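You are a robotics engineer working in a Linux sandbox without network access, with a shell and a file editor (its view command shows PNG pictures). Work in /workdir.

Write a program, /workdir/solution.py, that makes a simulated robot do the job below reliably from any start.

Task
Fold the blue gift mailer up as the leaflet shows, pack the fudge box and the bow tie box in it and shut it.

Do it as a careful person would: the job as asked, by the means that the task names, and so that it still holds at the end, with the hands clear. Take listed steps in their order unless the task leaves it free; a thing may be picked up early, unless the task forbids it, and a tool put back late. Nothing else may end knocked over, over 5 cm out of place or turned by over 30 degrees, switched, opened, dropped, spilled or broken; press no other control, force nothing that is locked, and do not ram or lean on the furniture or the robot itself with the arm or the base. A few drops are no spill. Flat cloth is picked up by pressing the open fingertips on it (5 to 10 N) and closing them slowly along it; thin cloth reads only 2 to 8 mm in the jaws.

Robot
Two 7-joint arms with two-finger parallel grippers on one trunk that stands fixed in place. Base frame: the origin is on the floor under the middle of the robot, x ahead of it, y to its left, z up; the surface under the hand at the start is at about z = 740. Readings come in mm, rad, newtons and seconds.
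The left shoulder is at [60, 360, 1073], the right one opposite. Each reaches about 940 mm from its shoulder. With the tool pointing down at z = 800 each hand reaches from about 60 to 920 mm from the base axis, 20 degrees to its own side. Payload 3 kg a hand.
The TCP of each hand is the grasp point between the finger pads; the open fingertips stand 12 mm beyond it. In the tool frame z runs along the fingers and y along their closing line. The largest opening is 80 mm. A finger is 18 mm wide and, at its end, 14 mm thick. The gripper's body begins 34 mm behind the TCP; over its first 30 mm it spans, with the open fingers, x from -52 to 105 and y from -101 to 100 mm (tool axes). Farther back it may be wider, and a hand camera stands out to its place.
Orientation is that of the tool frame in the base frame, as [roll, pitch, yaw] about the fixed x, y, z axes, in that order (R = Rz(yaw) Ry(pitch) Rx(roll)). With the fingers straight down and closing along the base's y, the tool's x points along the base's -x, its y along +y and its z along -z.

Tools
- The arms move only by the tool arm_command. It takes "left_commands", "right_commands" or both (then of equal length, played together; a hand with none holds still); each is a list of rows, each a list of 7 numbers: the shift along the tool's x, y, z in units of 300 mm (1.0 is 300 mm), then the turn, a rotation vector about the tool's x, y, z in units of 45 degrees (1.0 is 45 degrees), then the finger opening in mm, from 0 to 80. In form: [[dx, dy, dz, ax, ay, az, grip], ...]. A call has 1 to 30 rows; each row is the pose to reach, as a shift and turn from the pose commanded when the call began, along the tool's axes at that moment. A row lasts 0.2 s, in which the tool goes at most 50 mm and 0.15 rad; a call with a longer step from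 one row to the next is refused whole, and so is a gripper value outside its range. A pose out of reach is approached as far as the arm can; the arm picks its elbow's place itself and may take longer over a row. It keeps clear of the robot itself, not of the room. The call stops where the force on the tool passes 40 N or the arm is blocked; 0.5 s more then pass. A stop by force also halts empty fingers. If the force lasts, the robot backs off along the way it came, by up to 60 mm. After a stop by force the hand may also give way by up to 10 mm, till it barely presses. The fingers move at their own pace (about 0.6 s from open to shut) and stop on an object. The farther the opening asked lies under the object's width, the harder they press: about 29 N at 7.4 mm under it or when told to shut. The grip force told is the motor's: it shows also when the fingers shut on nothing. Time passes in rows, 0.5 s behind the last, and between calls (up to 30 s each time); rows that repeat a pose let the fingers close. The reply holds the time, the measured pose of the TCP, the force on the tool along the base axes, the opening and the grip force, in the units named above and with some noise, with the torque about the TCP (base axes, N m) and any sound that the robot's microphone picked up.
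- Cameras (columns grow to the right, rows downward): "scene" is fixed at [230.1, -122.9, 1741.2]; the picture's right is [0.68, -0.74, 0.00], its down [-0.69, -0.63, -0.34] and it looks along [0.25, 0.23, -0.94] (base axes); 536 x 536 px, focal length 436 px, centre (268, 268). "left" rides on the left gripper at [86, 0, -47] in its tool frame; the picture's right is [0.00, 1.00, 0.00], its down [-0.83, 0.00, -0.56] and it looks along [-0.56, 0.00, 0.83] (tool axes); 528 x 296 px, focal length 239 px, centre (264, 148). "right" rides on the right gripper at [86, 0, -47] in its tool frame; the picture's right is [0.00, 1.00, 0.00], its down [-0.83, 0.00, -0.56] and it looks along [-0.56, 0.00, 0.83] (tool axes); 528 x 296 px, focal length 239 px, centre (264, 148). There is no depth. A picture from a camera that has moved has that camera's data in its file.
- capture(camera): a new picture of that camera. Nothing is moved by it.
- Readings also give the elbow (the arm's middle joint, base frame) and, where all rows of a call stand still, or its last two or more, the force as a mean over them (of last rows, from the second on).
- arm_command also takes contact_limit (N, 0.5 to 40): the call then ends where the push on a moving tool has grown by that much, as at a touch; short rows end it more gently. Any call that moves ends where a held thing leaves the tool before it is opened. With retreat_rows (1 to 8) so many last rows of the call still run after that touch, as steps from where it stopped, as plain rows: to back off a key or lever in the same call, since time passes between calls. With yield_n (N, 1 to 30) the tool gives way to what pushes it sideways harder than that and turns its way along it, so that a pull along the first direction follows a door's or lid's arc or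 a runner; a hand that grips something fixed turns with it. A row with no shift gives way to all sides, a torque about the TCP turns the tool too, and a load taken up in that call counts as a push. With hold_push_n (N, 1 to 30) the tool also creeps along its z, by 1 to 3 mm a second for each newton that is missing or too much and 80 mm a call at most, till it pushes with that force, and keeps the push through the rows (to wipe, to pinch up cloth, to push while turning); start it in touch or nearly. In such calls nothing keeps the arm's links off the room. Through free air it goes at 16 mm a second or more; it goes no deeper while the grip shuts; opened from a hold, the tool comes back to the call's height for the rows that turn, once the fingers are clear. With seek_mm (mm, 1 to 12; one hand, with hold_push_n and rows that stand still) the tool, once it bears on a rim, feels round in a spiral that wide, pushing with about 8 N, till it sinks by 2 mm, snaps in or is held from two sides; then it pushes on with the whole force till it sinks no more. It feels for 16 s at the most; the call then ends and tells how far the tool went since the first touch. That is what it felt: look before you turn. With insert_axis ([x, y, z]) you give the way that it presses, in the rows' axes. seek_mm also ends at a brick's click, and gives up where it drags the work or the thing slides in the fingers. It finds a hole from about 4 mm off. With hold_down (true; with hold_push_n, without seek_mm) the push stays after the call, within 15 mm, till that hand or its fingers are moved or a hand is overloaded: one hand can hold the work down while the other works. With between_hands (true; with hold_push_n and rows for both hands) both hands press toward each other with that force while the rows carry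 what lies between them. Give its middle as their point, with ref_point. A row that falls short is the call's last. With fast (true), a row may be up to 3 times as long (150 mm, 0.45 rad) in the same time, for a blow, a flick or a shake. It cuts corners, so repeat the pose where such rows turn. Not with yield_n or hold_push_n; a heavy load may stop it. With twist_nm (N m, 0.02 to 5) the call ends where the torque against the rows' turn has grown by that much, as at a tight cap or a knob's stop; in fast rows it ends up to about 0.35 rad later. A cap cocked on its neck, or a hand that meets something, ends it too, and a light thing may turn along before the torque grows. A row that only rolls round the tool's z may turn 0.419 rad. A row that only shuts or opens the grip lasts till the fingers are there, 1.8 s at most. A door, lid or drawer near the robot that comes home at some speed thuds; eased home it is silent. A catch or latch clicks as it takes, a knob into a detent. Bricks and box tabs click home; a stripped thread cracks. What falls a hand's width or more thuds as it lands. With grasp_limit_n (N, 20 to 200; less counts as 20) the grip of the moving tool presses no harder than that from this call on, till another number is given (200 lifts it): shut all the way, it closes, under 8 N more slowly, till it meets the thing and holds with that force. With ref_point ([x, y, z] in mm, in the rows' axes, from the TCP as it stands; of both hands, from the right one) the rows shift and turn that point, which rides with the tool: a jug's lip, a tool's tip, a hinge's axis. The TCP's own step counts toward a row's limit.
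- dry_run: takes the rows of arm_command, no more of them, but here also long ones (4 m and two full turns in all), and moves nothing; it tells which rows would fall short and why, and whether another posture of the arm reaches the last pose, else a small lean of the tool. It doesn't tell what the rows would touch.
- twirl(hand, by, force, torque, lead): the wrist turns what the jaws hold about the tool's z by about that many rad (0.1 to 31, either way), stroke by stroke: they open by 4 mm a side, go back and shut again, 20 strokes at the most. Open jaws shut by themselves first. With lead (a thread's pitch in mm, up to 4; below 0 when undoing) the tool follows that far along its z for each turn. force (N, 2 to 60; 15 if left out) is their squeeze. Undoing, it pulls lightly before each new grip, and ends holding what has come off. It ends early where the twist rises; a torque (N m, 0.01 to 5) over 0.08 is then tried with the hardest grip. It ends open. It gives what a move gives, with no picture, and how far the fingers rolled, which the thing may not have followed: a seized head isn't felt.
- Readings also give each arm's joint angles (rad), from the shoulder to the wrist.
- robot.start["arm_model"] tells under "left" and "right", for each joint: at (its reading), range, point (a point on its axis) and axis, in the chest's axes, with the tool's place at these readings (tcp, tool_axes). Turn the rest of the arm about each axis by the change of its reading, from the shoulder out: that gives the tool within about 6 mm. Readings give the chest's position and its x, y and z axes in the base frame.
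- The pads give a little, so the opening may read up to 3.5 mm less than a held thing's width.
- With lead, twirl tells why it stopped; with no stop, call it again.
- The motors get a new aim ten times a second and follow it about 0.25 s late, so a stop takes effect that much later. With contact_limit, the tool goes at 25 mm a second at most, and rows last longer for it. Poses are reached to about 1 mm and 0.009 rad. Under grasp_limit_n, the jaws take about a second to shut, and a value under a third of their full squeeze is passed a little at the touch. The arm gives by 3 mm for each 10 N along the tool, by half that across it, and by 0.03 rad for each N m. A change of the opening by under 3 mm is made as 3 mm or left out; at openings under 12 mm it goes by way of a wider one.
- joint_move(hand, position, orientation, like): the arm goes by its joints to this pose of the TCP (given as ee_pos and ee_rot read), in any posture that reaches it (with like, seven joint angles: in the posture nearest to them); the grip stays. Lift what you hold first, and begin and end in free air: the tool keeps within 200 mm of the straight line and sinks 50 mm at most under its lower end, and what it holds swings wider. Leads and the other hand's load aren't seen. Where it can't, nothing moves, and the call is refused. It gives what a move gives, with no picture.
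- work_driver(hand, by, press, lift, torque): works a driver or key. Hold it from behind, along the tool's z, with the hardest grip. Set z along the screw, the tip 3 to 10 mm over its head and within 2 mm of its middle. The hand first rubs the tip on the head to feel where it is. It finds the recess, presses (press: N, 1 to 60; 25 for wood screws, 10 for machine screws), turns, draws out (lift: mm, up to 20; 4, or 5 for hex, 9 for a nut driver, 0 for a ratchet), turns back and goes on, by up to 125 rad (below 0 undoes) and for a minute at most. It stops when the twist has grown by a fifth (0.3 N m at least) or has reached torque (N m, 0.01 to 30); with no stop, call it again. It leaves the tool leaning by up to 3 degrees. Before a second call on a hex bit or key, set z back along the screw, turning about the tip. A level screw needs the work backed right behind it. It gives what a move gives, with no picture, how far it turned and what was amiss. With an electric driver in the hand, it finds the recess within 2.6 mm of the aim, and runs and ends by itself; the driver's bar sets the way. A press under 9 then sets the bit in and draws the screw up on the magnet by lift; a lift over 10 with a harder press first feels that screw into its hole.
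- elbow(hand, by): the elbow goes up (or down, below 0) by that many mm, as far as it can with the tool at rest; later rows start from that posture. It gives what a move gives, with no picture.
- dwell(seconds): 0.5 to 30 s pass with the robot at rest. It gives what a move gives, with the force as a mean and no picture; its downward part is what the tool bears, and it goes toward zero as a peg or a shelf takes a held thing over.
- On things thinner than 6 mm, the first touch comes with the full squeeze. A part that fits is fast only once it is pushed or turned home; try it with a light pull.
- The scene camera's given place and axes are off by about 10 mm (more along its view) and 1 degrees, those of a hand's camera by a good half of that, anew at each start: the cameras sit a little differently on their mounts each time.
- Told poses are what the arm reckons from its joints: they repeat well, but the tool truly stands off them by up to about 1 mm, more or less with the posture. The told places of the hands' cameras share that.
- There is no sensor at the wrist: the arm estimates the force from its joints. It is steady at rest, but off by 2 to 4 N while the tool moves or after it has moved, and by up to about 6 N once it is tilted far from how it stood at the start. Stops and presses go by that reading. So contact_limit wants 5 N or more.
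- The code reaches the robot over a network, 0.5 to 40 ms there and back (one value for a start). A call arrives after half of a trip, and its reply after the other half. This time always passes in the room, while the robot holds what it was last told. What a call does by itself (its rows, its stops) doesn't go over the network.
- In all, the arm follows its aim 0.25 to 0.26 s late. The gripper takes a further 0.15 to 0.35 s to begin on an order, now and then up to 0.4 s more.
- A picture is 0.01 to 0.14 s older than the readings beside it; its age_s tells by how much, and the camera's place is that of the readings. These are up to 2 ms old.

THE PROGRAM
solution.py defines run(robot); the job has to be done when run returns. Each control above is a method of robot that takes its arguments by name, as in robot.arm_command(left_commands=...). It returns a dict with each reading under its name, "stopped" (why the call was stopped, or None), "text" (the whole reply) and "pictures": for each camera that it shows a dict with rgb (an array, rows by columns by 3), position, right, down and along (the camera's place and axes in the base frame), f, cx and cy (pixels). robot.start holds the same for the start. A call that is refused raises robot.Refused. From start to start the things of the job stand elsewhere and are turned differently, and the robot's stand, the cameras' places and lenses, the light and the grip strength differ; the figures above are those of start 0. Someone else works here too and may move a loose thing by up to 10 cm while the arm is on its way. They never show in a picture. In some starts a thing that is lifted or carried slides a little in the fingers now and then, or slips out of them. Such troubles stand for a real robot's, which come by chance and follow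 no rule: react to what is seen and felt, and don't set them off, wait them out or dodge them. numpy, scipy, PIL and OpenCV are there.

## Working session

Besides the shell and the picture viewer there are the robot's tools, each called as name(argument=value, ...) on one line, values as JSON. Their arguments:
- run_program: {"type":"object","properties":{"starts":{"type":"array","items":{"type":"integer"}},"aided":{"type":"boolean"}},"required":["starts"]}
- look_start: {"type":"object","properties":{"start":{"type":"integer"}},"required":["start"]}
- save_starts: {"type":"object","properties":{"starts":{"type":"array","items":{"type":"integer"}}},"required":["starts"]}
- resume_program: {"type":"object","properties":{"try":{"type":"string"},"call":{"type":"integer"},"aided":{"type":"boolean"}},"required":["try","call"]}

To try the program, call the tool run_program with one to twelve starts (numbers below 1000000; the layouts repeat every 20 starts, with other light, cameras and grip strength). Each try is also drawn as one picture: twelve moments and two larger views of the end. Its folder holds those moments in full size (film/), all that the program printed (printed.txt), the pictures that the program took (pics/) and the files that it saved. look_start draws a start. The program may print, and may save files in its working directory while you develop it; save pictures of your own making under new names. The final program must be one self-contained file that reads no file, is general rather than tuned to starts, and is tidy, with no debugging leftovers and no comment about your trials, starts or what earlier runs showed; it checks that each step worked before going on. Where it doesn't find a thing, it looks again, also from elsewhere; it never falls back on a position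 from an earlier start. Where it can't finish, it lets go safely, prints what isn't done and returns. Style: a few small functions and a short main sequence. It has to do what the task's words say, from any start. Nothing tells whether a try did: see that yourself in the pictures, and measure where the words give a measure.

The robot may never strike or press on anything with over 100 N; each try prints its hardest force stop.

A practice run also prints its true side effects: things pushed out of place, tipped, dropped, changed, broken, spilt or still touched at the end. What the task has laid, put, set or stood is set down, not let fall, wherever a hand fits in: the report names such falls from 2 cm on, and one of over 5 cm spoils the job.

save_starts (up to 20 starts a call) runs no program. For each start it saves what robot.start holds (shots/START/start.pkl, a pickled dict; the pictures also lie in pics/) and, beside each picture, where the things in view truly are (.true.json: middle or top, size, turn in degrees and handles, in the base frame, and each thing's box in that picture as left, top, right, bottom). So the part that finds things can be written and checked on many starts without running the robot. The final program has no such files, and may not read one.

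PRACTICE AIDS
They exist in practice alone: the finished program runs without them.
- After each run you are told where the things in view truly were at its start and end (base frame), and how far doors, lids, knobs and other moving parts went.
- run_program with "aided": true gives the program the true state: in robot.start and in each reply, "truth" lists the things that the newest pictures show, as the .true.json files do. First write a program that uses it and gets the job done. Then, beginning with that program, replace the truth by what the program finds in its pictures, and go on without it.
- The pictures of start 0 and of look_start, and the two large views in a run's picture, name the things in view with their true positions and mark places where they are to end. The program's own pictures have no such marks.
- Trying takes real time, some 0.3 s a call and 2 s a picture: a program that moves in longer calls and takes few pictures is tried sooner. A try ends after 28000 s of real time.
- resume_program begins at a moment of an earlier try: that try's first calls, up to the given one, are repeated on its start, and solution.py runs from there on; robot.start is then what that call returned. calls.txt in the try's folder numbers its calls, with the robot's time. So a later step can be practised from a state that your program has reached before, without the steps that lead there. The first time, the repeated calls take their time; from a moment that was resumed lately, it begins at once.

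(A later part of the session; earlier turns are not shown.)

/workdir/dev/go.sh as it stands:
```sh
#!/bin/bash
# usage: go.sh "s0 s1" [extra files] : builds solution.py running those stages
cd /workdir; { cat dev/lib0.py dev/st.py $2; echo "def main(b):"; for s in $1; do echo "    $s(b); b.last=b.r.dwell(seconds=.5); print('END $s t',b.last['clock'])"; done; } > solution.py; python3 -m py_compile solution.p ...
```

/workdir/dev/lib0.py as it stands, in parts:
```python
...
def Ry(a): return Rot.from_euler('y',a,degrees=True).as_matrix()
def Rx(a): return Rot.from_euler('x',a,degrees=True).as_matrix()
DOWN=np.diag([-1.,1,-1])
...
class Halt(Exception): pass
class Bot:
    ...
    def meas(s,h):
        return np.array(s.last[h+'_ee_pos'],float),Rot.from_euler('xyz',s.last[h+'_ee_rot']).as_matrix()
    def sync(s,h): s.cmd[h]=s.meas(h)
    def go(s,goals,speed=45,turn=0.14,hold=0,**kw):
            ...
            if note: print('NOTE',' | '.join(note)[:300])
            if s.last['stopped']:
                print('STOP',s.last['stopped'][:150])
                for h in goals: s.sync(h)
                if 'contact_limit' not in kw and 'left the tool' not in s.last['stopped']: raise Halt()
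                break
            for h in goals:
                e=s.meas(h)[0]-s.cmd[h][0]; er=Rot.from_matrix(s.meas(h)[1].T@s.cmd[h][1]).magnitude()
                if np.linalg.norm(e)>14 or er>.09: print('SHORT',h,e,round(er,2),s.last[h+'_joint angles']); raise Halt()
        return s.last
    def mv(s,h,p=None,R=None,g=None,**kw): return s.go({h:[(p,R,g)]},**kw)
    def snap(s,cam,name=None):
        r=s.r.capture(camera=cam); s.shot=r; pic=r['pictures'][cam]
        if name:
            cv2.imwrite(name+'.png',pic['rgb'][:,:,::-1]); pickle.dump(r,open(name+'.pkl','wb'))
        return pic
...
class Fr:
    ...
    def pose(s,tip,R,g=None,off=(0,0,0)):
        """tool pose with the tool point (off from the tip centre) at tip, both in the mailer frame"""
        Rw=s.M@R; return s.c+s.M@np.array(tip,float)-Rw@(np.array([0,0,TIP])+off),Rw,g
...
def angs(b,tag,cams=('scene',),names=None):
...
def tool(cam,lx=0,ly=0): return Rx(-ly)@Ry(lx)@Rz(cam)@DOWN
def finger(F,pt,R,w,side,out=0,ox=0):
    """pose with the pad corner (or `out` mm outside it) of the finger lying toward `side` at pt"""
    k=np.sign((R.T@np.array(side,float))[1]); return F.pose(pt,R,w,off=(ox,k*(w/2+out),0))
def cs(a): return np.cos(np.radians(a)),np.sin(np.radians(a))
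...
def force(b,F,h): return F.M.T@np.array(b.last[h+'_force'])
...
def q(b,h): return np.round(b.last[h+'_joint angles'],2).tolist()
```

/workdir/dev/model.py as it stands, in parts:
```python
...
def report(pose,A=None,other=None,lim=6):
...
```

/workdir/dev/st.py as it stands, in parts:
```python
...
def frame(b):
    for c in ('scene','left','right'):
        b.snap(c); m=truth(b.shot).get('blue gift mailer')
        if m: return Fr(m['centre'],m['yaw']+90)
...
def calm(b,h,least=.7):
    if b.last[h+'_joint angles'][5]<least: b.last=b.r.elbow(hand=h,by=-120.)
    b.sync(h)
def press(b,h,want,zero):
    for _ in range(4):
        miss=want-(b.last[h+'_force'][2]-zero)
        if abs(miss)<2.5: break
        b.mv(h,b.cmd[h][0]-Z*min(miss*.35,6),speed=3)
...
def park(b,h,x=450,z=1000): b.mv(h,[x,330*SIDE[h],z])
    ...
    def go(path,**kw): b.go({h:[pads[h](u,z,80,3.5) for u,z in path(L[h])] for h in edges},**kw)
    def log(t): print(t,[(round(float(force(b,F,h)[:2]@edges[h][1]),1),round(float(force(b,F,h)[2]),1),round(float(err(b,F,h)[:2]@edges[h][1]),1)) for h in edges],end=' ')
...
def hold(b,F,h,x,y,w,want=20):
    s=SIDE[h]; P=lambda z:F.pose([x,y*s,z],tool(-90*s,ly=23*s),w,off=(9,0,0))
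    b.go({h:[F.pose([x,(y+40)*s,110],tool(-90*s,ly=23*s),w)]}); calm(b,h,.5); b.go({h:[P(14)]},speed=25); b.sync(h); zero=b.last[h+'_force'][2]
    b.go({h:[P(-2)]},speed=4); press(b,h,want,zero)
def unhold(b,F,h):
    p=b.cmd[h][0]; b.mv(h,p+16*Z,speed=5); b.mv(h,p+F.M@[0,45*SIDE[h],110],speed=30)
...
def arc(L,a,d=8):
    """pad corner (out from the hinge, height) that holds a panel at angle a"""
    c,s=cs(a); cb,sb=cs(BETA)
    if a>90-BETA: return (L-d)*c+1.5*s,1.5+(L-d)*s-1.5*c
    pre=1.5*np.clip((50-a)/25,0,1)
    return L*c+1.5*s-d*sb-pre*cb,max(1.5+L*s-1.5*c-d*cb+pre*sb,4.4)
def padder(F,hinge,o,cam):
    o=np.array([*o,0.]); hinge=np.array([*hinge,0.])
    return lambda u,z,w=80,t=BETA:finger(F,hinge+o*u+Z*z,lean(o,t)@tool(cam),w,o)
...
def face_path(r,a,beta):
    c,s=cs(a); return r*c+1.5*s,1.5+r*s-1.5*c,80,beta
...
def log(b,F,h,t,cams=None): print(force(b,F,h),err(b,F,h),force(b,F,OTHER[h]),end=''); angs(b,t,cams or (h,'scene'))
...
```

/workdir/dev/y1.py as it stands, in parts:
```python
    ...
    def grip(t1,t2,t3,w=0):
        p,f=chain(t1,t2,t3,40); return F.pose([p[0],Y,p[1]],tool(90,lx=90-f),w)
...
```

resume_program(try="042_start12", call=97, aided=true)

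```text
start 12: the program ran to its end; ended at 147 s after 41 calls; force stops 0; side effects: post box left dust is still touched; post box left back ear is still touched; post box left side is still touched; picture: runs/043_start12/film.png
truly, at the start (base frame, mm): blue gift mailer middle [453.0, 1.0, 741.0], turned -92.0 degrees; fudge box middle [481.0, -343.0, 749.0], turned 102.0 degrees; blue gift mailer inside top [457.0, 1.0, 743.0], turned -92.0 degrees; bow tie box middle [493.0, 328.0, 749.0], turned 135.0 degrees; blue gift mailer left inner wall middle [459.0, 195.0, 741.0], turned to 0.0 degrees (shut 90.0, open 0.0); blue gift mailer left back ear middle [543.0, 114.0, 741.0], turned to 0.0 degrees (shut 90.0, open 0.0); blue gift mailer left wall top middle [458.0, 161.0, 741.0], turned to 0.0 degrees (shut 90.0, open 0.0); blue gift mailer left outer wall middle [457.0, 126.0, 741.0], turned to -0.0 degrees (shut 90.0, open 0.0); blue gift mailer right inner wall middle [448.0, -193.0, 741.0], turned to 0.0 degrees (shut 90.0, open 0.0); blue gift mailer left lid wing middle [631.0, 101.0, 741.0], turned to 0.0 degrees (shut 90.0, open 0.0); blue gift mailer right lid wing middle [625.0, -109.0, 741.0], turned to 0.0 degrees (shut 90.0, open 0.0); blue gift mailer right back ear middle [537.0, -116.0, 741.0], turned to 0.0 degrees (shut 90.0, open 0.0); blue gift mailer right wall top middle [449.0, -159.0, 741.0], turned to 0.0 degrees (shut 90.0, open 0.0); blue gift mailer right outer wall middle [450.0, -124.0, 741.0], turned to -0.0 degrees (shut 90.0, open 0.0); blue gift mailer left front ear middle [370.0, 118.0, 741.0], turned to -0.0 degrees (shut 90.0, open 0.0); blue gift mailer back wall middle [541.0, -1.0, 741.0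], turned to -0.0 degrees (shut 90.0, open 0.0)
truly, at the end (base frame, mm): blue gift mailer middle [460.0, -2.0, 742.0], turned -91.0 degrees; fudge box middle [481.0, -343.0, 749.0], turned 102.0 degrees; blue gift mailer inside top [464.0, -3.0, 744.0], turned -91.0 degrees; bow tie box middle [493.0, 328.0, 749.0], turned 135.0 degrees; blue gift mailer left wall top middle [464.0, 157.0, 741.0], turned to 1.8 degrees (shut 90.0, open 0.0); blue gift mailer left outer wall middle [463.0, 123.0, 742.0], turned to -2.1 degrees (shut 90.0, open 0.0); blue gift mailer left inner wall middle [465.0, 191.0, 749.0], turned to 14.2 degrees (shut 90.0, open 0.0); blue gift mailer left back ear middle [501.0, 111.0, 768.0], turned to -14.9 degrees (shut 90.0, open 0.0); blue gift mailer left front ear middle [394.0, 114.0, 771.0], turned to -1.4 degrees (shut 90.0, open 0.0); blue gift mailer left lid wing middle [431.0, 99.0, 824.0], turned to -31.8 degrees (shut 90.0, open 0.0); blue gift mailer back wall middle [493.0, -3.0, 763.0], turned to 138.3 degrees (shut 90.0, open 0.0); blue gift mailer lid middle [422.0, -2.0, 812.0], turned to 11.1 degrees (shut 90.0, open 0.0); blue gift mailer front wall middle [391.0, -1.0, 771.0], turned to 66.4 degrees (shut 90.0, open 0.0); blue gift mailer tuck flap middle [351.0, -1.0, 854.0], turned to 1.4 degrees (shut 90.0, open 0.0); blue gift mailer right lid wing middle [413.0, -103.0, 800.0], turned to 35.4 degrees (shut 90.0, open 0.0); blue gift mailer right back ear middle [493.0, -118.0, 763.0], turned to -5.4 degrees (shut 90.0, open 0.0)
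truly, parts that move: blue gift mailer left inner wall turns from 90 (shut) to 0 (open) degrees: 0 at the start, 0 to 14.2 on the way, 14.2 at the end; blue gift mailer left back ear turns from 90 (shut) to 0 (open) degrees: 0 at the start, -16.4 to 1.2 on the way, -14.9 at the end; blue gift mailer left wall top turns from 90 (shut) to 0 (open) degrees: 0 at the start, -0.8 to 1.8 on the way, 1.8 at the end; blue gift mailer left outer wall turns from 90 (shut) to 0 (open) degrees: -0 at the start, -2.1 to 2.9 on the way, -2.1 at the end; blue gift mailer right inner wall turns from 90 (shut) to 0 (open) degrees: 0 at the start, 0 to 14.7 on the way, 14.7 at the end; blue gift mailer left lid wing turns from 90 (shut) to 0 (open) degrees: 0 at the start, -36 to 0.2 on the way, -31.8 at the end; blue gift mailer right lid wing turns from 90 (shut) to 0 (open) degrees: 0 at the start, 0 to 68.8 on the way, 35.4 at the end; blue gift mailer right back ear turns from 90 (shut) to 0 (open) degrees: 0 at the start, -5.4 to 0 on the way, -5.4 at the end
[-3.3  1.2 -1.5] [-0.2 -0.  -0.2] [-1.   0.9 16.8]45.0 ([460.0, -2.0, 744.0], -91.0, 2) bw=23 fw=44 lbe=1 liw=14 low=2 rwt=-1
[-2.6  2.5 -1.6] [-0.9  0.  -0.4] [-1.   0.6 16.9]75.0 ([461.0, -2.0, 744.0], -91.0, 1) bw=23 fw=73 lbe=1 liw=14 low=1 lwt=1 rwt=-1
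[-3.7  0.3  2.9] [-0.8  0.1  0.9] [-0.6  0.4 16.7]138 ([461.0, -2.0, 741.0], -91.0, 0) bw=23 fw=136 lbe=1 lfe=-14 liw=14 lwt=1 rfe=-1
f1 ([461.0, -2.0, 742.0], -91.0, 0) bw=23 fw=69 lbe=1 lfe=-1 liw=14 lwt=1 rfe=-1
END f1 t 126.9
[0.17, 1.42, 1.04, 0.63, -0.88, 1.59, -0.85]
[ 0.7  1.1 -0.9] [ 0.1 -0.3  0.4] [-0.7  0.7 16.6]39 ([461.0, -2.0, 742.0], -91.0, 0) bw=37 fw=69 lbe=1 lfe=-1 liw=14 lwt=1 l=3 rlw=41
[0.8 0.7 0.4] [ 0.7 -0.3 -0.1] [-0.8  0.4 17.2]75 ([460.0, -2.0, 742.0], -91.0, 0) bw=67 fw=69 lbe=1 lfe=-1 liw=14 lwt=1 l=10 rlw=41 tf=2
[0.1 0.3 2.3] [ 0.6 -0.4  1. ] [-0.6  0.4 16.9]120 ([460.0, -2.0, 742.0], -91.0, 0) bw=110 fw=69 lbe=-8 lfe=-1 liw=14 llw=-15 lwt=1 l=12 rfe=-1 rlw=41 tf=4
[0.3 1.2 2. ] [ 0.6 -0.4  1.1] [-0.5  0.5 16.8]145 ([460.0, -2.0, 742.0], -91.0, 0) bw=135 fw=69 lbe=-16 lfe=-1 liw=14 llw=-35 lwt=1 l=13 rfe=-1 rlw=41 tf=5
[1.1 0.8 2.7] [ 0.1 -0.9  1.6] [-0.8  0.6 16.9]150 ([460.0, -2.0, 742.0], -91.0, 0) bw=137 fw=66 lbe=-16 lfe=-1 liw=14 llw=-36 lwt=1 l=16 rfe=-1 rlw=35 tf=5
f2 ([460.0, -2.0, 742.0], -91.0, 1) bw=138 fw=66 lbe=-15 lfe=-1 liw=14 llw=-32 low=-2 lwt=2 l=11 rbe=-5 rfe=-1 rlw=35 tf=1
END f2 t 146.6
```

```bash
cd /workdir; cat > dev/t5.py <<'E'
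def f1(b):
    h='right'; b.mv(h,[560,-250,980],DOWN,80); b.mv('left',[460,250,980]); F=frame(b); pad=padder(F,(-56.6,25),(-1,0),90); L=62.8
    b.go({h:[pad(72,130)]}); calm(b,h); hold(b,F,'left',0,178,76)
    b.go({h:[pad(L+8,22)]},speed=25); b.sync(h); b.go({h:[pad(L+6,4.4)]},speed=4)
    b.go({h:[pad(*arc(L,a,10)) for a in np.linspace(12,75,13)]},speed=6)
    for T in (0,5,20,60):
        b.go({h:[pad(*face_path(52,a,15)) for a in (90,100,110,120,130,138)]},speed=6,hold=1); log(b,F,h,138,(h,))
        for _ in range(T//5): b.last=b.r.dwell(seconds=5)
        print(force(b,F,h),end='')
        b.go({h:[pad(*face_path(52,a,15)) for a in (120,100,80,60)]},speed=15); angs(b,T,(h,))
    b.last=b.r.dwell(seconds=20);angs(b,'later',(h,))
    b.go({h:[pad(38,130)]},speed=15); unhold(b,F,'left'); angs(b,'end',(h,'scene'))
E
dev/go.sh "f1" dev/t5.py
```

```text
(no output)
```

resume_program(try="042_start12", call=97, aided=true)

```text
start 12: the program ran to its end; ended at 263 s after 53 calls; force stops 0; side effects: none; picture: runs/044_start12/film.png
truly, at the start (base frame, mm): blue gift mailer middle [453.0, 1.0, 741.0], turned -92.0 degrees; fudge box middle [481.0, -343.0, 749.0], turned 102.0 degrees; blue gift mailer inside top [457.0, 1.0, 743.0], turned -92.0 degrees; bow tie box middle [493.0, 328.0, 749.0], turned 135.0 degrees; blue gift mailer left inner wall middle [459.0, 195.0, 741.0], turned to 0.0 degrees (shut 90.0, open 0.0); blue gift mailer left back ear middle [543.0, 114.0, 741.0], turned to 0.0 degrees (shut 90.0, open 0.0); blue gift mailer left wall top middle [458.0, 161.0, 741.0], turned to 0.0 degrees (shut 90.0, open 0.0); blue gift mailer left outer wall middle [457.0, 126.0, 741.0], turned to -0.0 degrees (shut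 90.0, open 0.0); blue gift mailer right inner wall middle [448.0, -193.0, 741.0], turned to 0.0 degrees (shut 90.0, open 0.0); blue gift mailer left lid wing middle [631.0, 101.0, 741.0], turned to 0.0 degrees (shut 90.0, open 0.0); blue gift mailer right lid wing middle [625.0, -109.0, 741.0], turned to 0.0 degrees (shut 90.0, open 0.0); blue gift mailer right back ear middle [537.0, -116.0, 741.0], turned to 0.0 degrees (shut 90.0, open 0.0); blue gift mailer right wall top middle [449.0, -159.0, 741.0], turned to 0.0 degrees (shut 90.0, open 0.0); blue gift mailer right outer wall middle [450.0, -124.0, 741.0], turned to -0.0 degrees (shut 90.0, open 0.0); blue gift mailer left front ear middle [370.0, 118.0, 741.0], turned to -0.0 degrees (shut 90.0, open 0.0); blue gift mailer back wall middle [541.0, -1.0, 741.0], turned to -0.0 degrees (shut 90.0, open 0.0)
truly, at the end (base frame, mm): blue gift mailer middle [464.0, -3.0, 764.0], turned -92.0 degrees; blue gift mailer inside top [468.0, -3.0, 764.0], turned -92.0 degrees; bow tie box middle [493.0, 328.0, 749.0], turned 135.0 degrees; blue gift mailer front wall middle [420.0, -2.0, 817.0], turned to 81.3 degrees (shut 90.0, open 0.0); blue gift mailer left inner wall middle [471.0, 191.0, 769.0], turned to 11.0 degrees (shut 90.0, open 0.0); blue gift mailer left wall top middle [468.0, 157.0, 764.0], turned to -1.4 degrees (shut 90.0, open 0.0); blue gift mailer left front ear middle [423.0, 113.0, 816.0], turned to -1.3 degrees (shut 90.0, open 0.0); blue gift mailer left outer wall middle [468.0, 122.0, 764.0], turned to 0.0 degrees (shut 90.0, open 0.0); blue gift mailer right front ear middle [416.0, -117.0, 816.0], turned to -1.3 degrees (shut 90.0, open 0.0); blue gift mailer left back ear middle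 [549.0, 110.0, 742.0], turned to 1.1 degrees (shut 90.0, open 0.0); blue gift mailer right outer wall middle [461.0, -128.0, 765.0], turned to 0.1 degrees (shut 90.0, open 0.0); blue gift mailer back wall middle [548.0, -5.0, 742.0], turned to 23.2 degrees (shut 90.0, open 0.0); blue gift mailer right wall top middle [460.0, -163.0, 765.0], turned to -0.6 degrees (shut 90.0, open 0.0); blue gift mailer left lid wing middle [637.0, 98.0, 742.0], turned to 0.1 degrees (shut 90.0, open 0.0); blue gift mailer right back ear middle [543.0, -120.0, 742.0], turned to 0.0 degrees (shut 90.0, open 0.0); blue gift mailer right inner wall middle [462.0, -196.0, 772.0], turned to 14.7 degrees (shut 90.0, open 0.0)
truly, parts that move: blue gift mailer left inner wall turns from 90 (shut) to 0 (open) degrees: 0 at the start, 0 to 14.2 on the way, 11 at the end; blue gift mailer left back ear turns from 90 (shut) to 0 (open) degrees: 0 at the start, 0 to 1.2 on the way, 1.1 at the end; blue gift mailer left wall top turns from 90 (shut) to 0 (open) degrees: 0 at the start, -4.6 to 0 on the way, -1.4 at the end; blue gift mailer left outer wall turns from 90 (shut) to 0 (open) degrees: -0 at the start, -3.2 to 0.6 on the way, 0 at the end; blue gift mailer right inner wall turns from 90 (shut) to 0 (open) degrees: 0 at the start, 0 to 14.7 on the way, 14.7 at the end; blue gift mailer left lid wing turns from 90 (shut) to 0 (open) degrees: 0 at the start, 0 to 0.2 on the way, 0.1 at the end; blue gift mailer right lid wing turns from 90 (shut) to 0 (open) degrees: 0 at the start, 0 to 40.8 on the way, 40.8 at the end; blue gift mailer right back ear turns from 90 (shut) to 0 (open) degrees: 0 at the start, 0 to 0 on the way, 0 at the end
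[-4.4  0.2  2. ] [-1.3  0.8  1.1] [ 0.3  3.1 18.8]138 ([460.0, -3.0, 741.0], -91.0, 0) bw=23 fw=136 lbe=1 lfe=-1 liw=4 lwt=-5 rfe=-1
[-4.4  0.2  2. ]0 ([460.0, -3.0, 742.0], -91.0, 0) bw=23 fw=69 lbe=1 lfe=-1 liw=4 lwt=-5 rfe=-1 rwt=-1
[-4.6  0.6  1.9] [-1.1  0.5  0.5] [ 0.4  2.7 18.8]138 ([460.0, -3.0, 741.0], -91.0, 0) bw=23 fw=136 lbe=1 lfe=-2 liw=4 lwt=-5 rfe=-2
[-4.3  0.7  1.6]5 ([460.0, -3.0, 742.0], -91.0, 0) bw=23 fw=80 lbe=1 lfe=-1 liw=4 lwt=-4 rfe=-1 rwt=-1
[-3.3 -0.   2.8] [-0.5  0.2  0.8] [ 0.8  3.  18.6]138 ([460.0, -3.0, 741.0], -91.0, 0) bw=23 fw=136 lbe=1 lfe=-2 liw=4 lwt=-5 rfe=-2
[-3.   0.2  2.5]20 ([460.0, -3.0, 742.0], -91.0, 0) bw=23 fw=81 lbe=1 lfe=-1 liw=4 lwt=-4 rfe=-1 rwt=-1
[-4.1  0.4  2.4] [-1.   0.7  0.9] [ 1.   2.8 18.6]138 ([460.0, -3.0, 741.0], -91.0, 0) bw=23 fw=136 lbe=1 lfe=-2 liw=4 lwt=-5 rfe=-2
[-3.2  2.3  2.3]60 ([460.0, -3.0, 742.0], -91.0, 0) bw=23 fw=81 lbe=1 lfe=-1 liw=4 lwt=-5 rfe=-1 rwt=-1
later ([460.0, -3.0, 742.0], -91.0, 0) bw=23 fw=81 lbe=1 lfe=-1 liw=4 lwt=-5 rfe=-1 rwt=-1
end ([464.0, -3.0, 764.0], -92.0, 24) bw=23 fw=81 lbe=1 lfe=-1 liw=11 lwt=-1 rfe=-1 riw=15 rwt=-1
END f1 t 262.9
```

```bash
cd /workdir
cat > dev/chk1.py <<'E'
import sys; sys.path.insert(0,'dev')
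exec(open('dev/lib0.py').read()); from model import *
F=Fr((0,0),0); F.c[2]=0
def ball(pt,R,w,side,z=-6):
    k=np.sign((R.T@np.array(side,float))[1]); return F.pose(pt,R,w,off=(0,k*(w/2+6),z))
def earpt(s,e,phi,al,a,z=28,d=9.5):
    c,sn=cs(phi); m=a*sn-d*c; ca,sa=cs(al)
    return [e*(56.6+z*ca/sa-m/sa),s*(89.8+a*c+d*sn),z]
for s,n in ((1,'l'),(-1,'r')):
  A=dict(fw=85,bw=72,l=3,rlw=41)
  for phi in (-15,30,60,90,110,125,138):
    A[n+'fe']=max(phi,0); R=tool(90*s,ly=60*s); p=ball(earpt(s,-1,phi,85,38),R,80,(1,0,0)); print(n,'F',phi,report(p,A,lim=7))
  A[n+'fe']=80
  for phi,bw,w in ((-15,72,80),(30,82,80),(60,80,70),(90,72,50),(110,66,50),(125,60,50),(135,58,55)):
    A[n+'be']=max(phi,0); A['bw']=bw; R=tool(90*s,ly=60*s); p=ball(earpt(s,1,phi,bw,38),R,w,(1,0,0)); print(n,'B',phi,report(p,A,lim=7))
E
python3 dev/chk1.py
```

```text
l F -15 ['f-/lfe -1']
l F 30 ['f-/lfe -3']
l F 60 ['f-/lfe -3']
l F 90 ['f-/lfe -2']
l F 110 ['f-/lfe -2']
l F 125 ['f-/lfe -2']
l F 138 ['body/fw 2', 'f-/lfe -2', 'body/lfe 2']
l B -15 ['f-/lbe 6']
l B 30 ['f-/lbe -1']
l B 60 ['f-/lbe -2']
l B 90 ['f+/lfe -5', 'f-/lbe -2']
l B 110 ['f+/lfe -10', 'f-/lbe -2', 'body/llw 1']
l B 125 ['f+/lfe -11', 'body/lfe 5', 'f-/lbe -2', 'body/llw -4']
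l B 135 ['body/fw 3', 'f+/lfe -11', 'body/lfe -0', 'f-/lbe -2', 'body/llw -5']
r F -15 ['f+/rfe -1']
r F 30 ['f+/rfe -3']
r F 60 ['f+/rfe -3']
r F 90 ['f+/rfe -2']
r F 110 ['f+/rfe -2']
r F 125 ['f+/rfe -2']
r F 138 ['body/fw 2', 'f+/rfe -2', 'body/rfe 2']
r B -15 ['f+/rbe 6', 'cam/rlw -0']
r B 30 ['f+/rbe -1']
r B 60 ['f+/rbe -2']
r B 90 ['f-/rfe -5', 'f+/rbe -2']
r B 110 ['f-/rfe -10', 'f+/rbe -2']
r B 125 ['f-/rfe -11', 'body/rfe 5', 'f+/rbe -2', 'body/rlw 4']
r B 135 ['body/fw 3', 'f-/rfe -11', 'body/rfe -0', 'f+/rbe -2', 'body/rlw -2']
```

```bash
cd /workdir; cat > dev/u1.py <<'E'
def wait(b,t): b.last=b.r.dwell(seconds=t)
def hold2(b,F,h,x,y,w,R,want,ox,up=110):
    P=lambda z:F.pose([x,y,z],R,w,off=(ox,0,0))
    b.go({h:[P(up)]}); calm(b,h,.5); b.go({h:[P(14)]},speed=25); b.sync(h); zero=b.last[h+'_force'][2]
    b.go({h:[P(-1)]},speed=4); press(b,h,want,zero)
def lift(b,h,d): p=b.cmd[h][0]; b.mv(h,p+14*Z,speed=5); b.mv(h,p+d,speed=30)
WL=33
def wing_pose(F,fw=0,bw=0,l=0,w=0,a=68,r=24):
    c,s=cs(a); p=np.array([186,-82-r*c,1.5+r*s]); R=Rx(90-a)@Ry(WL)@DOWN
    for ang,x in ((l,119.4),(bw,56.6),(fw,-56.6)):
        Q=Ry(-ang); o=np.array([x,0,1.5]); p=o+Q@(p-o); R=Q@R
    return F.pose(p,R,w)
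def w1(b):
    park(b,'right'); park(b,'left')
    F=frame(b); h='right'; pad=padder(F,(186,-82),(0,-1),0); L=52
    b.go({h:[pad(L+8,90,80,3.5)]}); calm(b,h); hold(b,F,'left',186,70,60,22)
    at=lambda:(lambda d:np.array([-d[1],d[2]]))(F.M.T@(b.meas(h)[0]-pad(0,0,80,3.5)[0]))
    b.go({h:[pad(L+8,12,80,3.5)]},speed=25); b.sync(h); b.go({h:[pad(L+8,-2,80,3.5)]},speed=3); z0=at()[1]-1; over=6.5
    b.go({h:[pad(L+8,z0,80,3.5)]},speed=3); b.go({h:[pad(L-over,z0,80,3.5)]},speed=2); print(at(),end=''); log(b,F,h,'seat',(h,))
    P=lambda a:pad((L-over)*cs(a)[0],z0+(L-over*.45)*cs(a)[1],80,3.5)
    b.go({h:[P(a) for a in range(3,46,3)]},speed=6); log(b,F,h,45,(h,)); b.snap(h,'wing45')
    b.go({h:[pad(*arc(L,a,d),80,t) for a,d,t in ((52,4,6),(58,9,10),(64,14,14),(68,22,18))]},speed=6,turn=.08); log(b,F,h,68,(h,))
    c,s=cs(68); R=Rx(22)@Ry(WL)@DOWN; pt=np.array([186,-82-24*c-1.5*s,1.5+24*s-1.5*c])
    b.go({h:[finger(F,pt,R,w,(0,-1,0)) for w in (80,60,40,25,14,6)]+[wing_pose(F)]},speed=8,turn=.1,hold=3); print(b.last[h+'_width'],end=''); log(b,F,h,'pinch',(h,))
    lift(b,'left',[-60,60,130]); F=frame(b)
    hold2(b,F,'left',-82,35,76,tool(0,lx=-12),22,9)
    b.go({h:[wing_pose(F,fw=a,bw=min(a*.45,7),l=min(a*.25,3)) for a in range(3,40,3)]},speed=15,hold=10); log(b,F,h,39,(h,'scene','left'))
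    b.go({h:[wing_pose(F,fw=a) for a in range(35,16,-5)]},speed=20); lift(b,'left',[0,0,50]); b.go({h:[wing_pose(F,fw=a) for a in (12,8,4,0)]},speed=15); log(b,F,h,'down',(h,'scene','left'))
    hold2(b,F,'left',0,40,76,tool(0),22,0,60)
    b.go({h:[wing_pose(F,bw=a,l=min(a*.4,6)) for a in range(4,45,4)]},speed=12,hold=10); log(b,F,h,44,(h,'scene','left'))
    b.go({h:[wing_pose(F,bw=a) for a in range(40,21,-4)]},speed=15); lift(b,'left',[0,60,110]); hold(b,F,'left',0,178,76)
    p,R=b.cmd[h]; b.mv(h,g=40,hold=3); b.mv(h,p-70*R[:,2],speed=20); angs(b,'w',(h,'scene','left'))
def f1(b):
    h='right'; F=frame(b); pad=padder(F,(-56.6,25),(-1,0),90); L=62.8
    b.go({h:[F.pose([100,-120,190],tool(0),80),pad(72,130)]}); calm(b,h)
    b.go({h:[pad(L+8,26)]},speed=25); b.sync(h); b.go({h:[pad(L+6,4.4)]},speed=5)
    b.go({h:[pad(*arc(L,a,10)) for a in np.linspace(12,75,10)]+[pad(*face_path(52,a,15)) for a in (90,100,110,120,130,139)]},speed=7); wait(b,4); log(b,F,h,138,(h,))
    b.go({h:[pad(*face_path(52,a,15)) for a in (120,100,80)]+[pad(28,55),pad(38,150)]},speed=15); angs(b,'f1',(h,))
    pad=padder(F,(56.6,25),(1,0),90); L=228.9
    b.go({h:[pad(L,180)]}); calm(b,h); b.go({h:[pad(L,50)]},speed=25); b.sync(h)
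    b.go({h:[pad(*arc(L,a,18)) for a in range(18,76,3)]},speed=15); log(b,F,h,75,(h,'scene'))
    b.go({h:[pad(*face_path(210,a,np.interp(a,(75,120),(15,0)))) for a in range(80,134,4)]},speed=20); wait(b,4); log(b,F,h,132,(h,'scene'))
    b.go({h:[pad(*face_path(210,a,0)) for a in range(125,64,-10)]+[pad(100,270,80,0)]},speed=30); angs(b,'f2',(h,'scene'))
    b.go({h:[F.pose([60,-220,270],tool(0),80)]}); unhold(b,F,'left'); angs(b,'f',('scene',))
def ball(F,pt,R,w,side,z=-6):
    k=np.sign((R.T@np.array(side,float))[1]); return F.pose(pt,R,w,off=(0,k*(w/2+6),z))
def earpt(s,e,phi,al,a,z=28,d=9.5):
    c,sn=cs(phi); m=a*sn-d*c; ca,sa=cs(al)
    return [e*(56.6+z*ca/sa-m/sa),s*(89.8+a*c+d*sn),z]
def grab_front(b,F,h,al=86):
    s=SIDE[h]; R=Ry(al-90)@tool(-90*s,ly=28*s); c,sn=cs(al)
    P=lambda r,w:F.pose([-56.6-r*c,(40+(r-44)*.53)*s,1.5+r*sn],R,w)
    b.go({h:[F.pose([-70,150*s,170],tool(0),50),P(110,50)]}); calm(b,h,.5); b.go({h:[P(43,50)]},speed=20); b.sync(h); b.go({h:[P(43,0)]},hold=3)
    zero=b.last[h+'_force'][2]; w=b.last[h+'_width']; press(b,h,9,zero); print('front',w,force(b,F,h))
def drop_front(b,F,h):
    p,R=b.cmd[h]; b.mv(h,p+3*Z,speed=3); b.mv(h,g=40,hold=2); b.mv(h,p-80*R[:,2],speed=25); b.go({h:[F.pose([-70,220*SIDE[h],190],tool(0),80)]})
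def ears(b,F,h,fw=86,bw=73):
    s=SIDE[h]; R=tool(90*s,ly=60*s); B=lambda pt,w=80:ball(F,pt,R,w,(1,0,0))
    b.go({h:[F.pose([-70,240*s,170],tool(0),80),F.pose([-100,240*s,130],tool(90*s,ly=30*s),80),B([-82,185*s,70])]}); calm(b,h,.5); print(q(b,h))
    b.go({h:[B([-82,128*s,28])]},speed=20); b.sync(h)
    b.go({h:[B(earpt(s,-1,p,fw,np.interp(p,(60,130),(38,28)))) for p in range(0,141,10)]},speed=8); wait(b,4); log(b,F,h,'F',(h,OTHER[h]))
    b.go({h:[B(earpt(s,-1,p,fw,30)) for p in (110,80)]+[B([-30,165*s,40]),B([90,165*s,40]),B([90,128*s,28])]},speed=25); angs(b,'',(h,OTHER[h]))
    b.go({h:[B(earpt(s,1,p,np.interp(p,(0,30,90,135),(bw,bw+10,bw,bw-14)),np.interp(p,(50,120),(38,25))),np.interp(p,(30,90),(80,30))) for p in range(0,141,10)]},speed=8); wait(b,4); log(b,F,h,'B',(h,OTHER[h]))
    b.go({h:[B(earpt(s,1,p,bw,28),30) for p in (110,80)]+[B([20,170*s,50],30),F.pose([-30,240*s,130],tool(90*s,ly=30*s),80),F.pose([-70,240*s,170],tool(0),80)]},speed=30); angs(b,'',('scene',OTHER[h]))
def e1(b): F=frame(b); grab_front(b,F,'left'); F=frame(b); ears(b,F,'right'); drop_front(b,F,'left')
def e2(b): F=frame(b); grab_front(b,F,'right'); F=frame(b); ears(b,F,'left'); drop_front(b,F,'right')
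E
dev/go.sh "w1 f1 e1 e2" dev/u1.py
```

```text
(no output)
```

run_program(starts=[12], aided=true)

```text
start 12: the program ran to its end; ended at 25 s after 19 calls; force stops 1, the hardest at 43 N; side effects: post box lid is still touched; post box flap is still touched; picture: runs/045_start12/film.png
truly, at the start (base frame, mm): blue gift mailer middle [453.0, 1.0, 741.0], turned -92.0 degrees; fudge box middle [481.0, -343.0, 749.0], turned 102.0 degrees; blue gift mailer inside top [457.0, 1.0, 743.0], turned -92.0 degrees; bow tie box middle [493.0, 328.0, 749.0], turned 135.0 degrees; blue gift mailer left inner wall middle [459.0, 195.0, 741.0], turned to 0.0 degrees (shut 90.0, open 0.0); blue gift mailer left back ear middle [543.0, 114.0, 741.0], turned to 0.0 degrees (shut 90.0, open 0.0); blue gift mailer left wall top middle [458.0, 161.0, 741.0], turned to 0.0 degrees (shut 90.0, open 0.0); blue gift mailer left outer wall middle [457.0, 126.0, 741.0], turned to -0.0 degrees (shut 90.0, open 0.0); blue gift mailer right inner wall middle [448.0, -193.0, 741.0], turned to 0.0 degrees (shut 90.0, open 0.0); blue gift mailer left lid wing middle [631.0, 101.0, 741.0], turned to 0.0 degrees (shut 90.0, open 0.0); blue gift mailer right lid wing middle [625.0, -109.0, 741.0], turned to 0.0 degrees (shut 90.0, open 0.0); blue gift mailer right back ear middle [537.0, -116.0, 741.0], turned to 0.0 degrees (shut 90.0, open 0.0); blue gift mailer right wall top middle [449.0, -159.0, 741.0], turned to 0.0 degrees (shut 90.0, open 0.0); blue gift mailer right outer wall middle [450.0, -124.0, 741.0], turned to -0.0 degrees (shut 90.0, open 0.0); blue gift mailer left front ear middle [370.0, 118.0, 741.0], turned to -0.0 degrees (shut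 90.0, open 0.0); blue gift mailer back wall middle [541.0, -1.0, 741.0], turned to -0.0 degrees (shut 90.0, open 0.0)
truly, at the end (base frame, mm): blue gift mailer middle [457.0, 4.0, 742.0], turned -92.0 degrees; fudge box middle [481.0, -343.0, 749.0], turned 102.0 degrees; blue gift mailer inside top [461.0, 4.0, 743.0], turned -92.0 degrees; bow tie box middle [493.0, 328.0, 749.0], turned 135.0 degrees; blue gift mailer left lid wing middle [635.0, 105.0, 742.0], turned to 0.1 degrees (shut 90.0, open 0.0); blue gift mailer right lid wing middle [629.0, -104.0, 750.0], turned to 21.7 degrees (shut 90.0, open 0.0); blue gift mailer lid middle [631.0, -1.0, 741.0], turned to 0.0 degrees (shut 90.0, open 0.0); blue gift mailer tuck flap middle [714.0, -3.0, 742.0], turned to 0.1 degrees (shut 90.0, open 0.0); blue gift mailer left back ear middle [547.0, 117.0, 742.0], turned to 0.0 degrees (shut 90.0, open 0.0); blue gift mailer back wall middle [545.0, 2.0, 742.0], turned to -0.0 degrees (shut 90.0, open 0.0); blue gift mailer right back ear middle [541.0, -113.0, 742.0], turned to 0.3 degrees (shut 90.0, open 0.0); blue gift mailer left outer wall middle [460.0, 129.0, 742.0], turned to 0.0 degrees (shut 90.0, open 0.0); blue gift mailer right outer wall middle [454.0, -121.0, 742.0], turned to 0.0 degrees (shut 90.0, open 0.0); blue gift mailer left wall top middle [461.0, 164.0, 742.0], turned to -0.0 degrees (shut 90.0, open 0.0); blue gift mailer right wall top middle [453.0, -156.0, 742.0], turned to -0.0 degrees (shut 90.0, open 0.0); blue gift mailer right inner wall middle [452.0, -190.0, 742.0], turned to -0.0 degrees (shut 90.0, open 0.0)
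truly, parts that move: blue gift mailer left inner wall turns from 90 (shut) to 0 (open) degrees: 0 at the start, 0 to 0 on the way, 0 at the end; blue gift mailer left back ear turns from 90 (shut) to 0 (open) degrees: 0 at the start, 0 to 0 on the way, 0 at the end; blue gift mailer left wall top turns from 90 (shut) to 0 (open) degrees: 0 at the start, 0 to 0 on the way, -0 at the end; blue gift mailer left outer wall turns from 90 (shut) to 0 (open) degrees: -0 at the start, -0 to -0 on the way, 0 at the end; blue gift mailer right inner wall turns from 90 (shut) to 0 (open) degrees: 0 at the start, 0 to 0 on the way, -0 at the end; blue gift mailer left lid wing turns from 90 (shut) to 0 (open) degrees: 0 at the start, 0 to 0.1 on the way, 0.1 at the end; blue gift mailer right lid wing turns from 90 (shut) to 0 (open) degrees: 0 at the start, 0 to 42.2 on the way, 21.7 at the end; blue gift mailer right back ear turns from 90 (shut) to 0 (open) degrees: 0 at the start, 0 to 0.3 on the way, 0.3 at the end
[51.1  0.3][ -1.4 -11.7   4.4] [ 1.5 -5.6  0.7] [-3.8  0.5 20. ]seat ([454.0, 1.0, 742.0], -92.0, 0) 
[ -1.2 -10.2   6.7] [ 2.1 -4.6  2.2] [-3.5  3.3 21.4]45 ([455.0, 2.0, 742.0], -92.0, 0) rlw=42
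STOP stopped in row 4 (right hand): the force on the tool passed its limit at 43 N (the readings are from after the stop); the commanded pose is now the me
halted
```

```bash
cd /workdir; python3 - <<'E'
s=open('dev/u1.py').read()
old=s[s.index("    b.go({h:[P(a) for a in range(3,46,3)]}"):s.index("    c,s=cs(68)")]
new="""    b.go({h:[P(a) for a in range(3,46,3)]},speed=6,hold=8); log(b,F,h,45,(h,))
    b.go({h:[P(a) for a in (40,35,30)]+[pad(L+8,L*cs(27)[1],80,3.5)]},speed=8); angs(b,'rel',(h,)); b.snap(h,'wingrel')
    b.go({h:[pad(L+6,4.4)]},speed=5); b.go({h:[pad(*arc(L,a,12)) for a in np.linspace(20,68,8)]},speed=6); log(b,F,h,68,(h,))
"""
open('dev/u1.py','w').write(s.replace(old,new))
E
dev/go.sh "w1 f1 e1 e2" dev/u1.py
```

```text
(no output)
```

run_program(starts=[12], aided=true)

```text
start 12: the program ran to its end; ended at 106 s after 74 calls; force stops 0; side effects: post box left inner is still touched; picture: runs/046_start12/film.png
truly, at the start (base frame, mm): blue gift mailer middle [453.0, 1.0, 741.0], turned -92.0 degrees; fudge box middle [481.0, -343.0, 749.0], turned 102.0 degrees; blue gift mailer inside top [457.0, 1.0, 743.0], turned -92.0 degrees; bow tie box middle [493.0, 328.0, 749.0], turned 135.0 degrees; blue gift mailer left inner wall middle [459.0, 195.0, 741.0], turned to 0.0 degrees (shut 90.0, open 0.0); blue gift mailer left back ear middle [543.0, 114.0, 741.0], turned to 0.0 degrees (shut 90.0, open 0.0); blue gift mailer left wall top middle [458.0, 161.0, 741.0], turned to 0.0 degrees (shut 90.0, open 0.0); blue gift mailer left outer wall middle [457.0, 126.0, 741.0], turned to -0.0 degrees (shut 90.0, open 0.0); blue gift mailer right inner wall middle [448.0, -193.0, 741.0], turned to 0.0 degrees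 (shut 90.0, open 0.0); blue gift mailer left lid wing middle [631.0, 101.0, 741.0], turned to 0.0 degrees (shut 90.0, open 0.0); blue gift mailer right lid wing middle [625.0, -109.0, 741.0], turned to 0.0 degrees (shut 90.0, open 0.0); blue gift mailer right back ear middle [537.0, -116.0, 741.0], turned to 0.0 degrees (shut 90.0, open 0.0); blue gift mailer right wall top middle [449.0, -159.0, 741.0], turned to 0.0 degrees (shut 90.0, open 0.0); blue gift mailer right outer wall middle [450.0, -124.0, 741.0], turned to -0.0 degrees (shut 90.0, open 0.0); blue gift mailer left front ear middle [370.0, 118.0, 741.0], turned to -0.0 degrees (shut 90.0, open 0.0); blue gift mailer back wall middle [541.0, -1.0, 741.0], turned to -0.0 degrees (shut 90.0, open 0.0)
truly, at the end (base frame, mm): blue gift mailer middle [464.0, 2.0, 742.0], turned -92.0 degrees; fudge box middle [481.0, -343.0, 749.0], turned 102.0 degrees; blue gift mailer inside top [468.0, 2.0, 743.0], turned -92.0 degrees; blue gift mailer left wall top middle [469.0, 162.0, 741.0], turned to -0.3 degrees (shut 90.0, open 0.0); blue gift mailer left inner wall middle [470.0, 196.0, 741.0], turned to 0.3 degrees (shut 90.0, open 0.0); blue gift mailer left outer wall middle [467.0, 127.0, 742.0], turned to 0.0 degrees (shut 90.0, open 0.0); blue gift mailer left front ear middle [404.0, 119.0, 771.0], turned to -0.3 degrees (shut 90.0, open 0.0); blue gift mailer left back ear middle [552.0, 114.0, 751.0], turned to 1.3 degrees (shut 90.0, open 0.0); blue gift mailer front wall middle [400.0, 4.0, 772.0], turned to 77.0 degrees (shut 90.0, open 0.0); blue gift mailer right front ear middle [397.0, -111.0, 771.0], turned to -0.3 degrees (shut 90.0, open 0.0); blue gift mailer left lid wing middle [636.0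, 102.0, 777.0], turned to 0.1 degrees (shut 90.0, open 0.0); blue gift mailer back wall middle [551.0, -1.0, 751.0], turned to 17.2 degrees (shut 90.0, open 0.0); blue gift mailer right outer wall middle [460.0, -123.0, 742.0], turned to 0.0 degrees (shut 90.0, open 0.0); blue gift mailer right wall top middle [459.0, -158.0, 742.0], turned to -0.0 degrees (shut 90.0, open 0.0); blue gift mailer right back ear middle [546.0, -116.0, 750.0], turned to 0.0 degrees (shut 90.0, open 0.0); blue gift mailer lid middle [633.0, -3.0, 777.0], turned to 0.3 degrees (shut 90.0, open 0.0)
truly, parts that move: blue gift mailer left inner wall turns from 90 (shut) to 0 (open) degrees: 0 at the start, 0 to 0.3 on the way, 0.3 at the end; blue gift mailer left back ear turns from 90 (shut) to 0 (open) degrees: 0 at the start, 0 to 1.4 on the way, 1.3 at the end; blue gift mailer left wall top turns from 90 (shut) to 0 (open) degrees: 0 at the start, -0.3 to 0 on the way, -0.3 at the end; blue gift mailer left outer wall turns from 90 (shut) to 0 (open) degrees: -0 at the start, -0.1 to 1.6 on the way, 0 at the end; blue gift mailer right inner wall turns from 90 (shut) to 0 (open) degrees: 0 at the start, 0 to 0 on the way, -0 at the end; blue gift mailer left lid wing turns from 90 (shut) to 0 (open) degrees: 0 at the start, 0 to 0.1 on the way, 0.1 at the end; blue gift mailer right lid wing turns from 90 (shut) to 0 (open) degrees: 0 at the start, 0 to 68.4 on the way, 37.1 at the end; blue gift mailer right back ear turns from 90 (shut) to 0 (open) degrees: 0 at the start, 0 to 0 on the way, 0 at the end
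[50.7  0.2][ -1.1 -10.    5.1] [ 1.5 -5.2  0.5] [-3.2  2.8 19.1]seat ([454.0, 1.0, 742.0], -92.0, 0) 
[ 0.2 -9.3  6. ] [ 1.6 -3.9  2. ] [-3.6  5.2 20.1]45 ([455.0, 2.0, 742.0], -92.0, 0) rlw=42
rel ([455.0, 2.0, 742.0], -92.0, 0) rlw=20
[-0.3 -1.1 -0.3] [ 0.3 -0.6 -0.5] [-3.6  4.8 20.4]68 ([455.0, 2.0, 742.0], -92.0, 0) rlw=64
2.9[0.1 7.5 2.7] [0.  2.  0.7] [-2.8  4.1 20. ]pinch ([455.0, 2.0, 742.0], -92.0, 0) rlw=67
[-2.   1.9 -3.7] [-0.3 -0.1 -1.1] [-2.3  1.5 19.5]39 ([444.0, 1.0, 777.0], -92.0, 39) bw=7 fw=39 low=1 l=3 rlw=68 row=1
[0.5 3.2 3.6] [ 0.6 -0.1  0.9] [1.5 0.2 0. ]down ([459.0, 1.0, 742.0], -92.0, 0) fw=18 lfe=1 low=1 rlw=68
[ 2.4 -1.1 -1.5] [ 1.2 -0.4 -0.9] [-3.8  3.4 19.3]44 ([460.0, 0.0, 741.0], -92.0, 0) bw=44 fw=18 lbe=1 lfe=1 l=6 rlw=68
w ([460.0, 2.0, 742.0], -92.0, 0) bw=17 fw=18 lbe=1 lfe=1 rlw=37
END w1 t 83.7
[-1.9  0.6  3.3] [-1.  -0.2  1.2] [-1.1 -0.8 17.5]138 ([464.0, 2.0, 742.0], -92.0, 0) bw=17 fw=134 lbe=1
SHORT right [  3.1  -1.1 -27.9] 0.01 [-0.473, 0.845, 1.381, 2.321, -1.386, 1.023, 0.248]
halted
```

```bash
cd /workdir; grep dwell runs/046_start12/calls.txt; python3 - <<'E'
s=open('dev/lib0.py').read()
s=s.replace("print('SHORT',h,e,round(er,2),s.last[h+'_joint angles']); raise Halt()","""
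                    print('SHORT',h,e,round(er,2),s.last[h+'_joint angles']); p,R=s.cmd[h]; p0,R0=s.meas(h)
                    print(s.r.dry_run(**{h+'_commands':[[float(x) for x in np.r_[R0.T@(p-p0)/300,Rot.from_matrix(R0.T@R).as_rotvec()/(np.pi/4),s.grip[h]]]]})['text'][:400]); raise Halt()""")
open('dev/lib0.py','w').write(s)
s=open('dev/u1.py').read()
s=s.replace("[pad(28,55),pad(38,150)]},speed=15); angs(b,'f1',(h,))\n","[pad(28,55),pad(38,100)]},speed=15); angs(b,'f1',(h,))\n    b.go({h:[F.pose([0,-60,150],tool(90),80)]})\n")
open('dev/u1.py','w').write(s)
E
dev/go.sh "f1 e1 e2" dev/u1.py
```

```text
65 83.7 s dwell
72 102.2 s dwell
```

resume_program(try="046_start12", call=65, aided=true)

```text
start 12: the program ran to its end; ended at 87 s after 3 calls; force stops 0; side effects: post box left inner is still touched; picture: runs/047_start12/film.png
truly, at the start (base frame, mm): blue gift mailer middle [453.0, 1.0, 741.0], turned -92.0 degrees; fudge box middle [481.0, -343.0, 749.0], turned 102.0 degrees; blue gift mailer inside top [457.0, 1.0, 743.0], turned -92.0 degrees; bow tie box middle [493.0, 328.0, 749.0], turned 135.0 degrees; blue gift mailer left inner wall middle [459.0, 195.0, 741.0], turned to 0.0 degrees (shut 90.0, open 0.0); blue gift mailer left back ear middle [543.0, 114.0, 741.0], turned to 0.0 degrees (shut 90.0, open 0.0); blue gift mailer left wall top middle [458.0, 161.0, 741.0], turned to 0.0 degrees (shut 90.0, open 0.0); blue gift mailer left outer wall middle [457.0, 126.0, 741.0], turned to -0.0 degrees (shut 90.0, open 0.0); blue gift mailer right inner wall middle [448.0, -193.0, 741.0], turned to 0.0 degrees (shut 90.0, open 0.0); blue gift mailer left lid wing middle [631.0, 101.0, 741.0], turned to 0.0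 degrees (shut 90.0, open 0.0); blue gift mailer right lid wing middle [625.0, -109.0, 741.0], turned to 0.0 degrees (shut 90.0, open 0.0); blue gift mailer right back ear middle [537.0, -116.0, 741.0], turned to 0.0 degrees (shut 90.0, open 0.0); blue gift mailer right wall top middle [449.0, -159.0, 741.0], turned to 0.0 degrees (shut 90.0, open 0.0); blue gift mailer right outer wall middle [450.0, -124.0, 741.0], turned to -0.0 degrees (shut 90.0, open 0.0); blue gift mailer left front ear middle [370.0, 118.0, 741.0], turned to -0.0 degrees (shut 90.0, open 0.0); blue gift mailer back wall middle [541.0, -1.0, 741.0], turned to -0.0 degrees (shut 90.0, open 0.0)
truly, at the end (base frame, mm): blue gift mailer middle [460.0, 2.0, 742.0], turned -92.0 degrees; fudge box middle [481.0, -343.0, 749.0], turned 102.0 degrees; blue gift mailer inside top [464.0, 2.0, 743.0], turned -92.0 degrees; bow tie box middle [493.0, 328.0, 749.0], turned 135.0 degrees; blue gift mailer left wall top middle [467.0, 162.0, 741.0], turned to -0.3 degrees (shut 90.0, open 0.0); blue gift mailer left inner wall middle [469.0, 196.0, 741.0], turned to 0.3 degrees (shut 90.0, open 0.0); blue gift mailer left outer wall middle [466.0, 127.0, 742.0], turned to -0.0 degrees (shut 90.0, open 0.0); blue gift mailer left front ear middle [380.0, 121.0, 751.0], turned to 0.8 degrees (shut 90.0, open 0.0); blue gift mailer left back ear middle [550.0, 113.0, 751.0], turned to 1.3 degrees (shut 90.0, open 0.0); blue gift mailer front wall middle [374.0, 6.0, 751.0], turned to 17.8 degrees (shut 90.0, open 0.0); blue gift mailer left lid wing middle [634.0, 100.0, 777.0], turned to 0.1 degrees (shut 90.0, open 0.0); blue gift mailer right front ear middle [370.0, -109.0, 751.0], turned to -0.0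 degrees (shut 90.0, open 0.0); blue gift mailer back wall middle [547.0, -2.0, 751.0], turned to 17.2 degrees (shut 90.0, open 0.0); blue gift mailer right outer wall middle [455.0, -123.0, 742.0], turned to 0.1 degrees (shut 90.0, open 0.0); blue gift mailer lid middle [629.0, -5.0, 777.0], turned to 0.3 degrees (shut 90.0, open 0.0); blue gift mailer right wall top middle [453.0, -158.0, 742.0], turned to -0.0 degrees (shut 90.0, open 0.0)
truly, parts that move: blue gift mailer left inner wall turns from 90 (shut) to 0 (open) degrees: 0 at the start, 0 to 0.3 on the way, 0.3 at the end; blue gift mailer left back ear turns from 90 (shut) to 0 (open) degrees: 0 at the start, 0 to 1.4 on the way, 1.3 at the end; blue gift mailer left wall top turns from 90 (shut) to 0 (open) degrees: 0 at the start, -0.3 to 0 on the way, -0.3 at the end; blue gift mailer left outer wall turns from 90 (shut) to 0 (open) degrees: -0 at the start, -0.1 to 1.6 on the way, -0 at the end; blue gift mailer right inner wall turns from 90 (shut) to 0 (open) degrees: 0 at the start, 0 to 0 on the way, -0 at the end; blue gift mailer left lid wing turns from 90 (shut) to 0 (open) degrees: 0 at the start, 0 to 0.1 on the way, 0.1 at the end; blue gift mailer right lid wing turns from 90 (shut) to 0 (open) degrees: 0 at the start, 0 to 68.4 on the way, 37.1 at the end; blue gift mailer right back ear turns from 90 (shut) to 0 (open) degrees: 0 at the start, 0 to 0 on the way, 0 at the end
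SHORT right [10.7 -8.2  3.5] 0.09 [-0.52, 0.833, 1.459, 2.381, -1.347, 1.058, 0.365]
right hand would fall short: row 1 (row 1: the arm would meet the other arm; short by 13.0 mm and 0.087 rad; no clear posture reaches the last pose from here; it does with the tool turned by [-0.017, -0.262, 0.0] rad about the base axes)
halted
```

```bash
cd /workdir; ls runs/047_start12/film | tail -1; cp runs/047_start12/film/$(ls runs/047_start12/film | tail -1) pics/a.png; python3 -c "
import pickle
d=pickle.load(open('shots/12/start.pkl','rb')); m=d['arm_model']
import numpy as np
for h in ('left','right'):
  print(h,{k:v for k,v in m[h].items() if k!='joints'})
  for j in m[h]['joints']: print(j)
" 2>&1 | cut -c1-200; tail -5 runs/047_start12/calls.txt | cut -c1-200
```

```text
11_87s.png
Traceback (most recent call last):
  File "<string>", line 7, in <module>
    for j in m[h]['joints']: print(j)
             ~~~~^^^^^^^^^^
KeyError: 'joints'
left {'at': [0.13614, -0.09582, 0.08954, 2.19493, 0.00995, 1.04196, 0.22113], 'range': [[-2.86234, 2.86234], [-1.72788, 1.72788], [-2.86234, 2.86234], [0.10472, 3.03687], [-2.86234, 2.86234], [-0.5759
64 82.7 s capture
65 83.7 s dwell
66 83.7 s capture
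67 87.2 s arm_command
68 87.2 s dry_run
```

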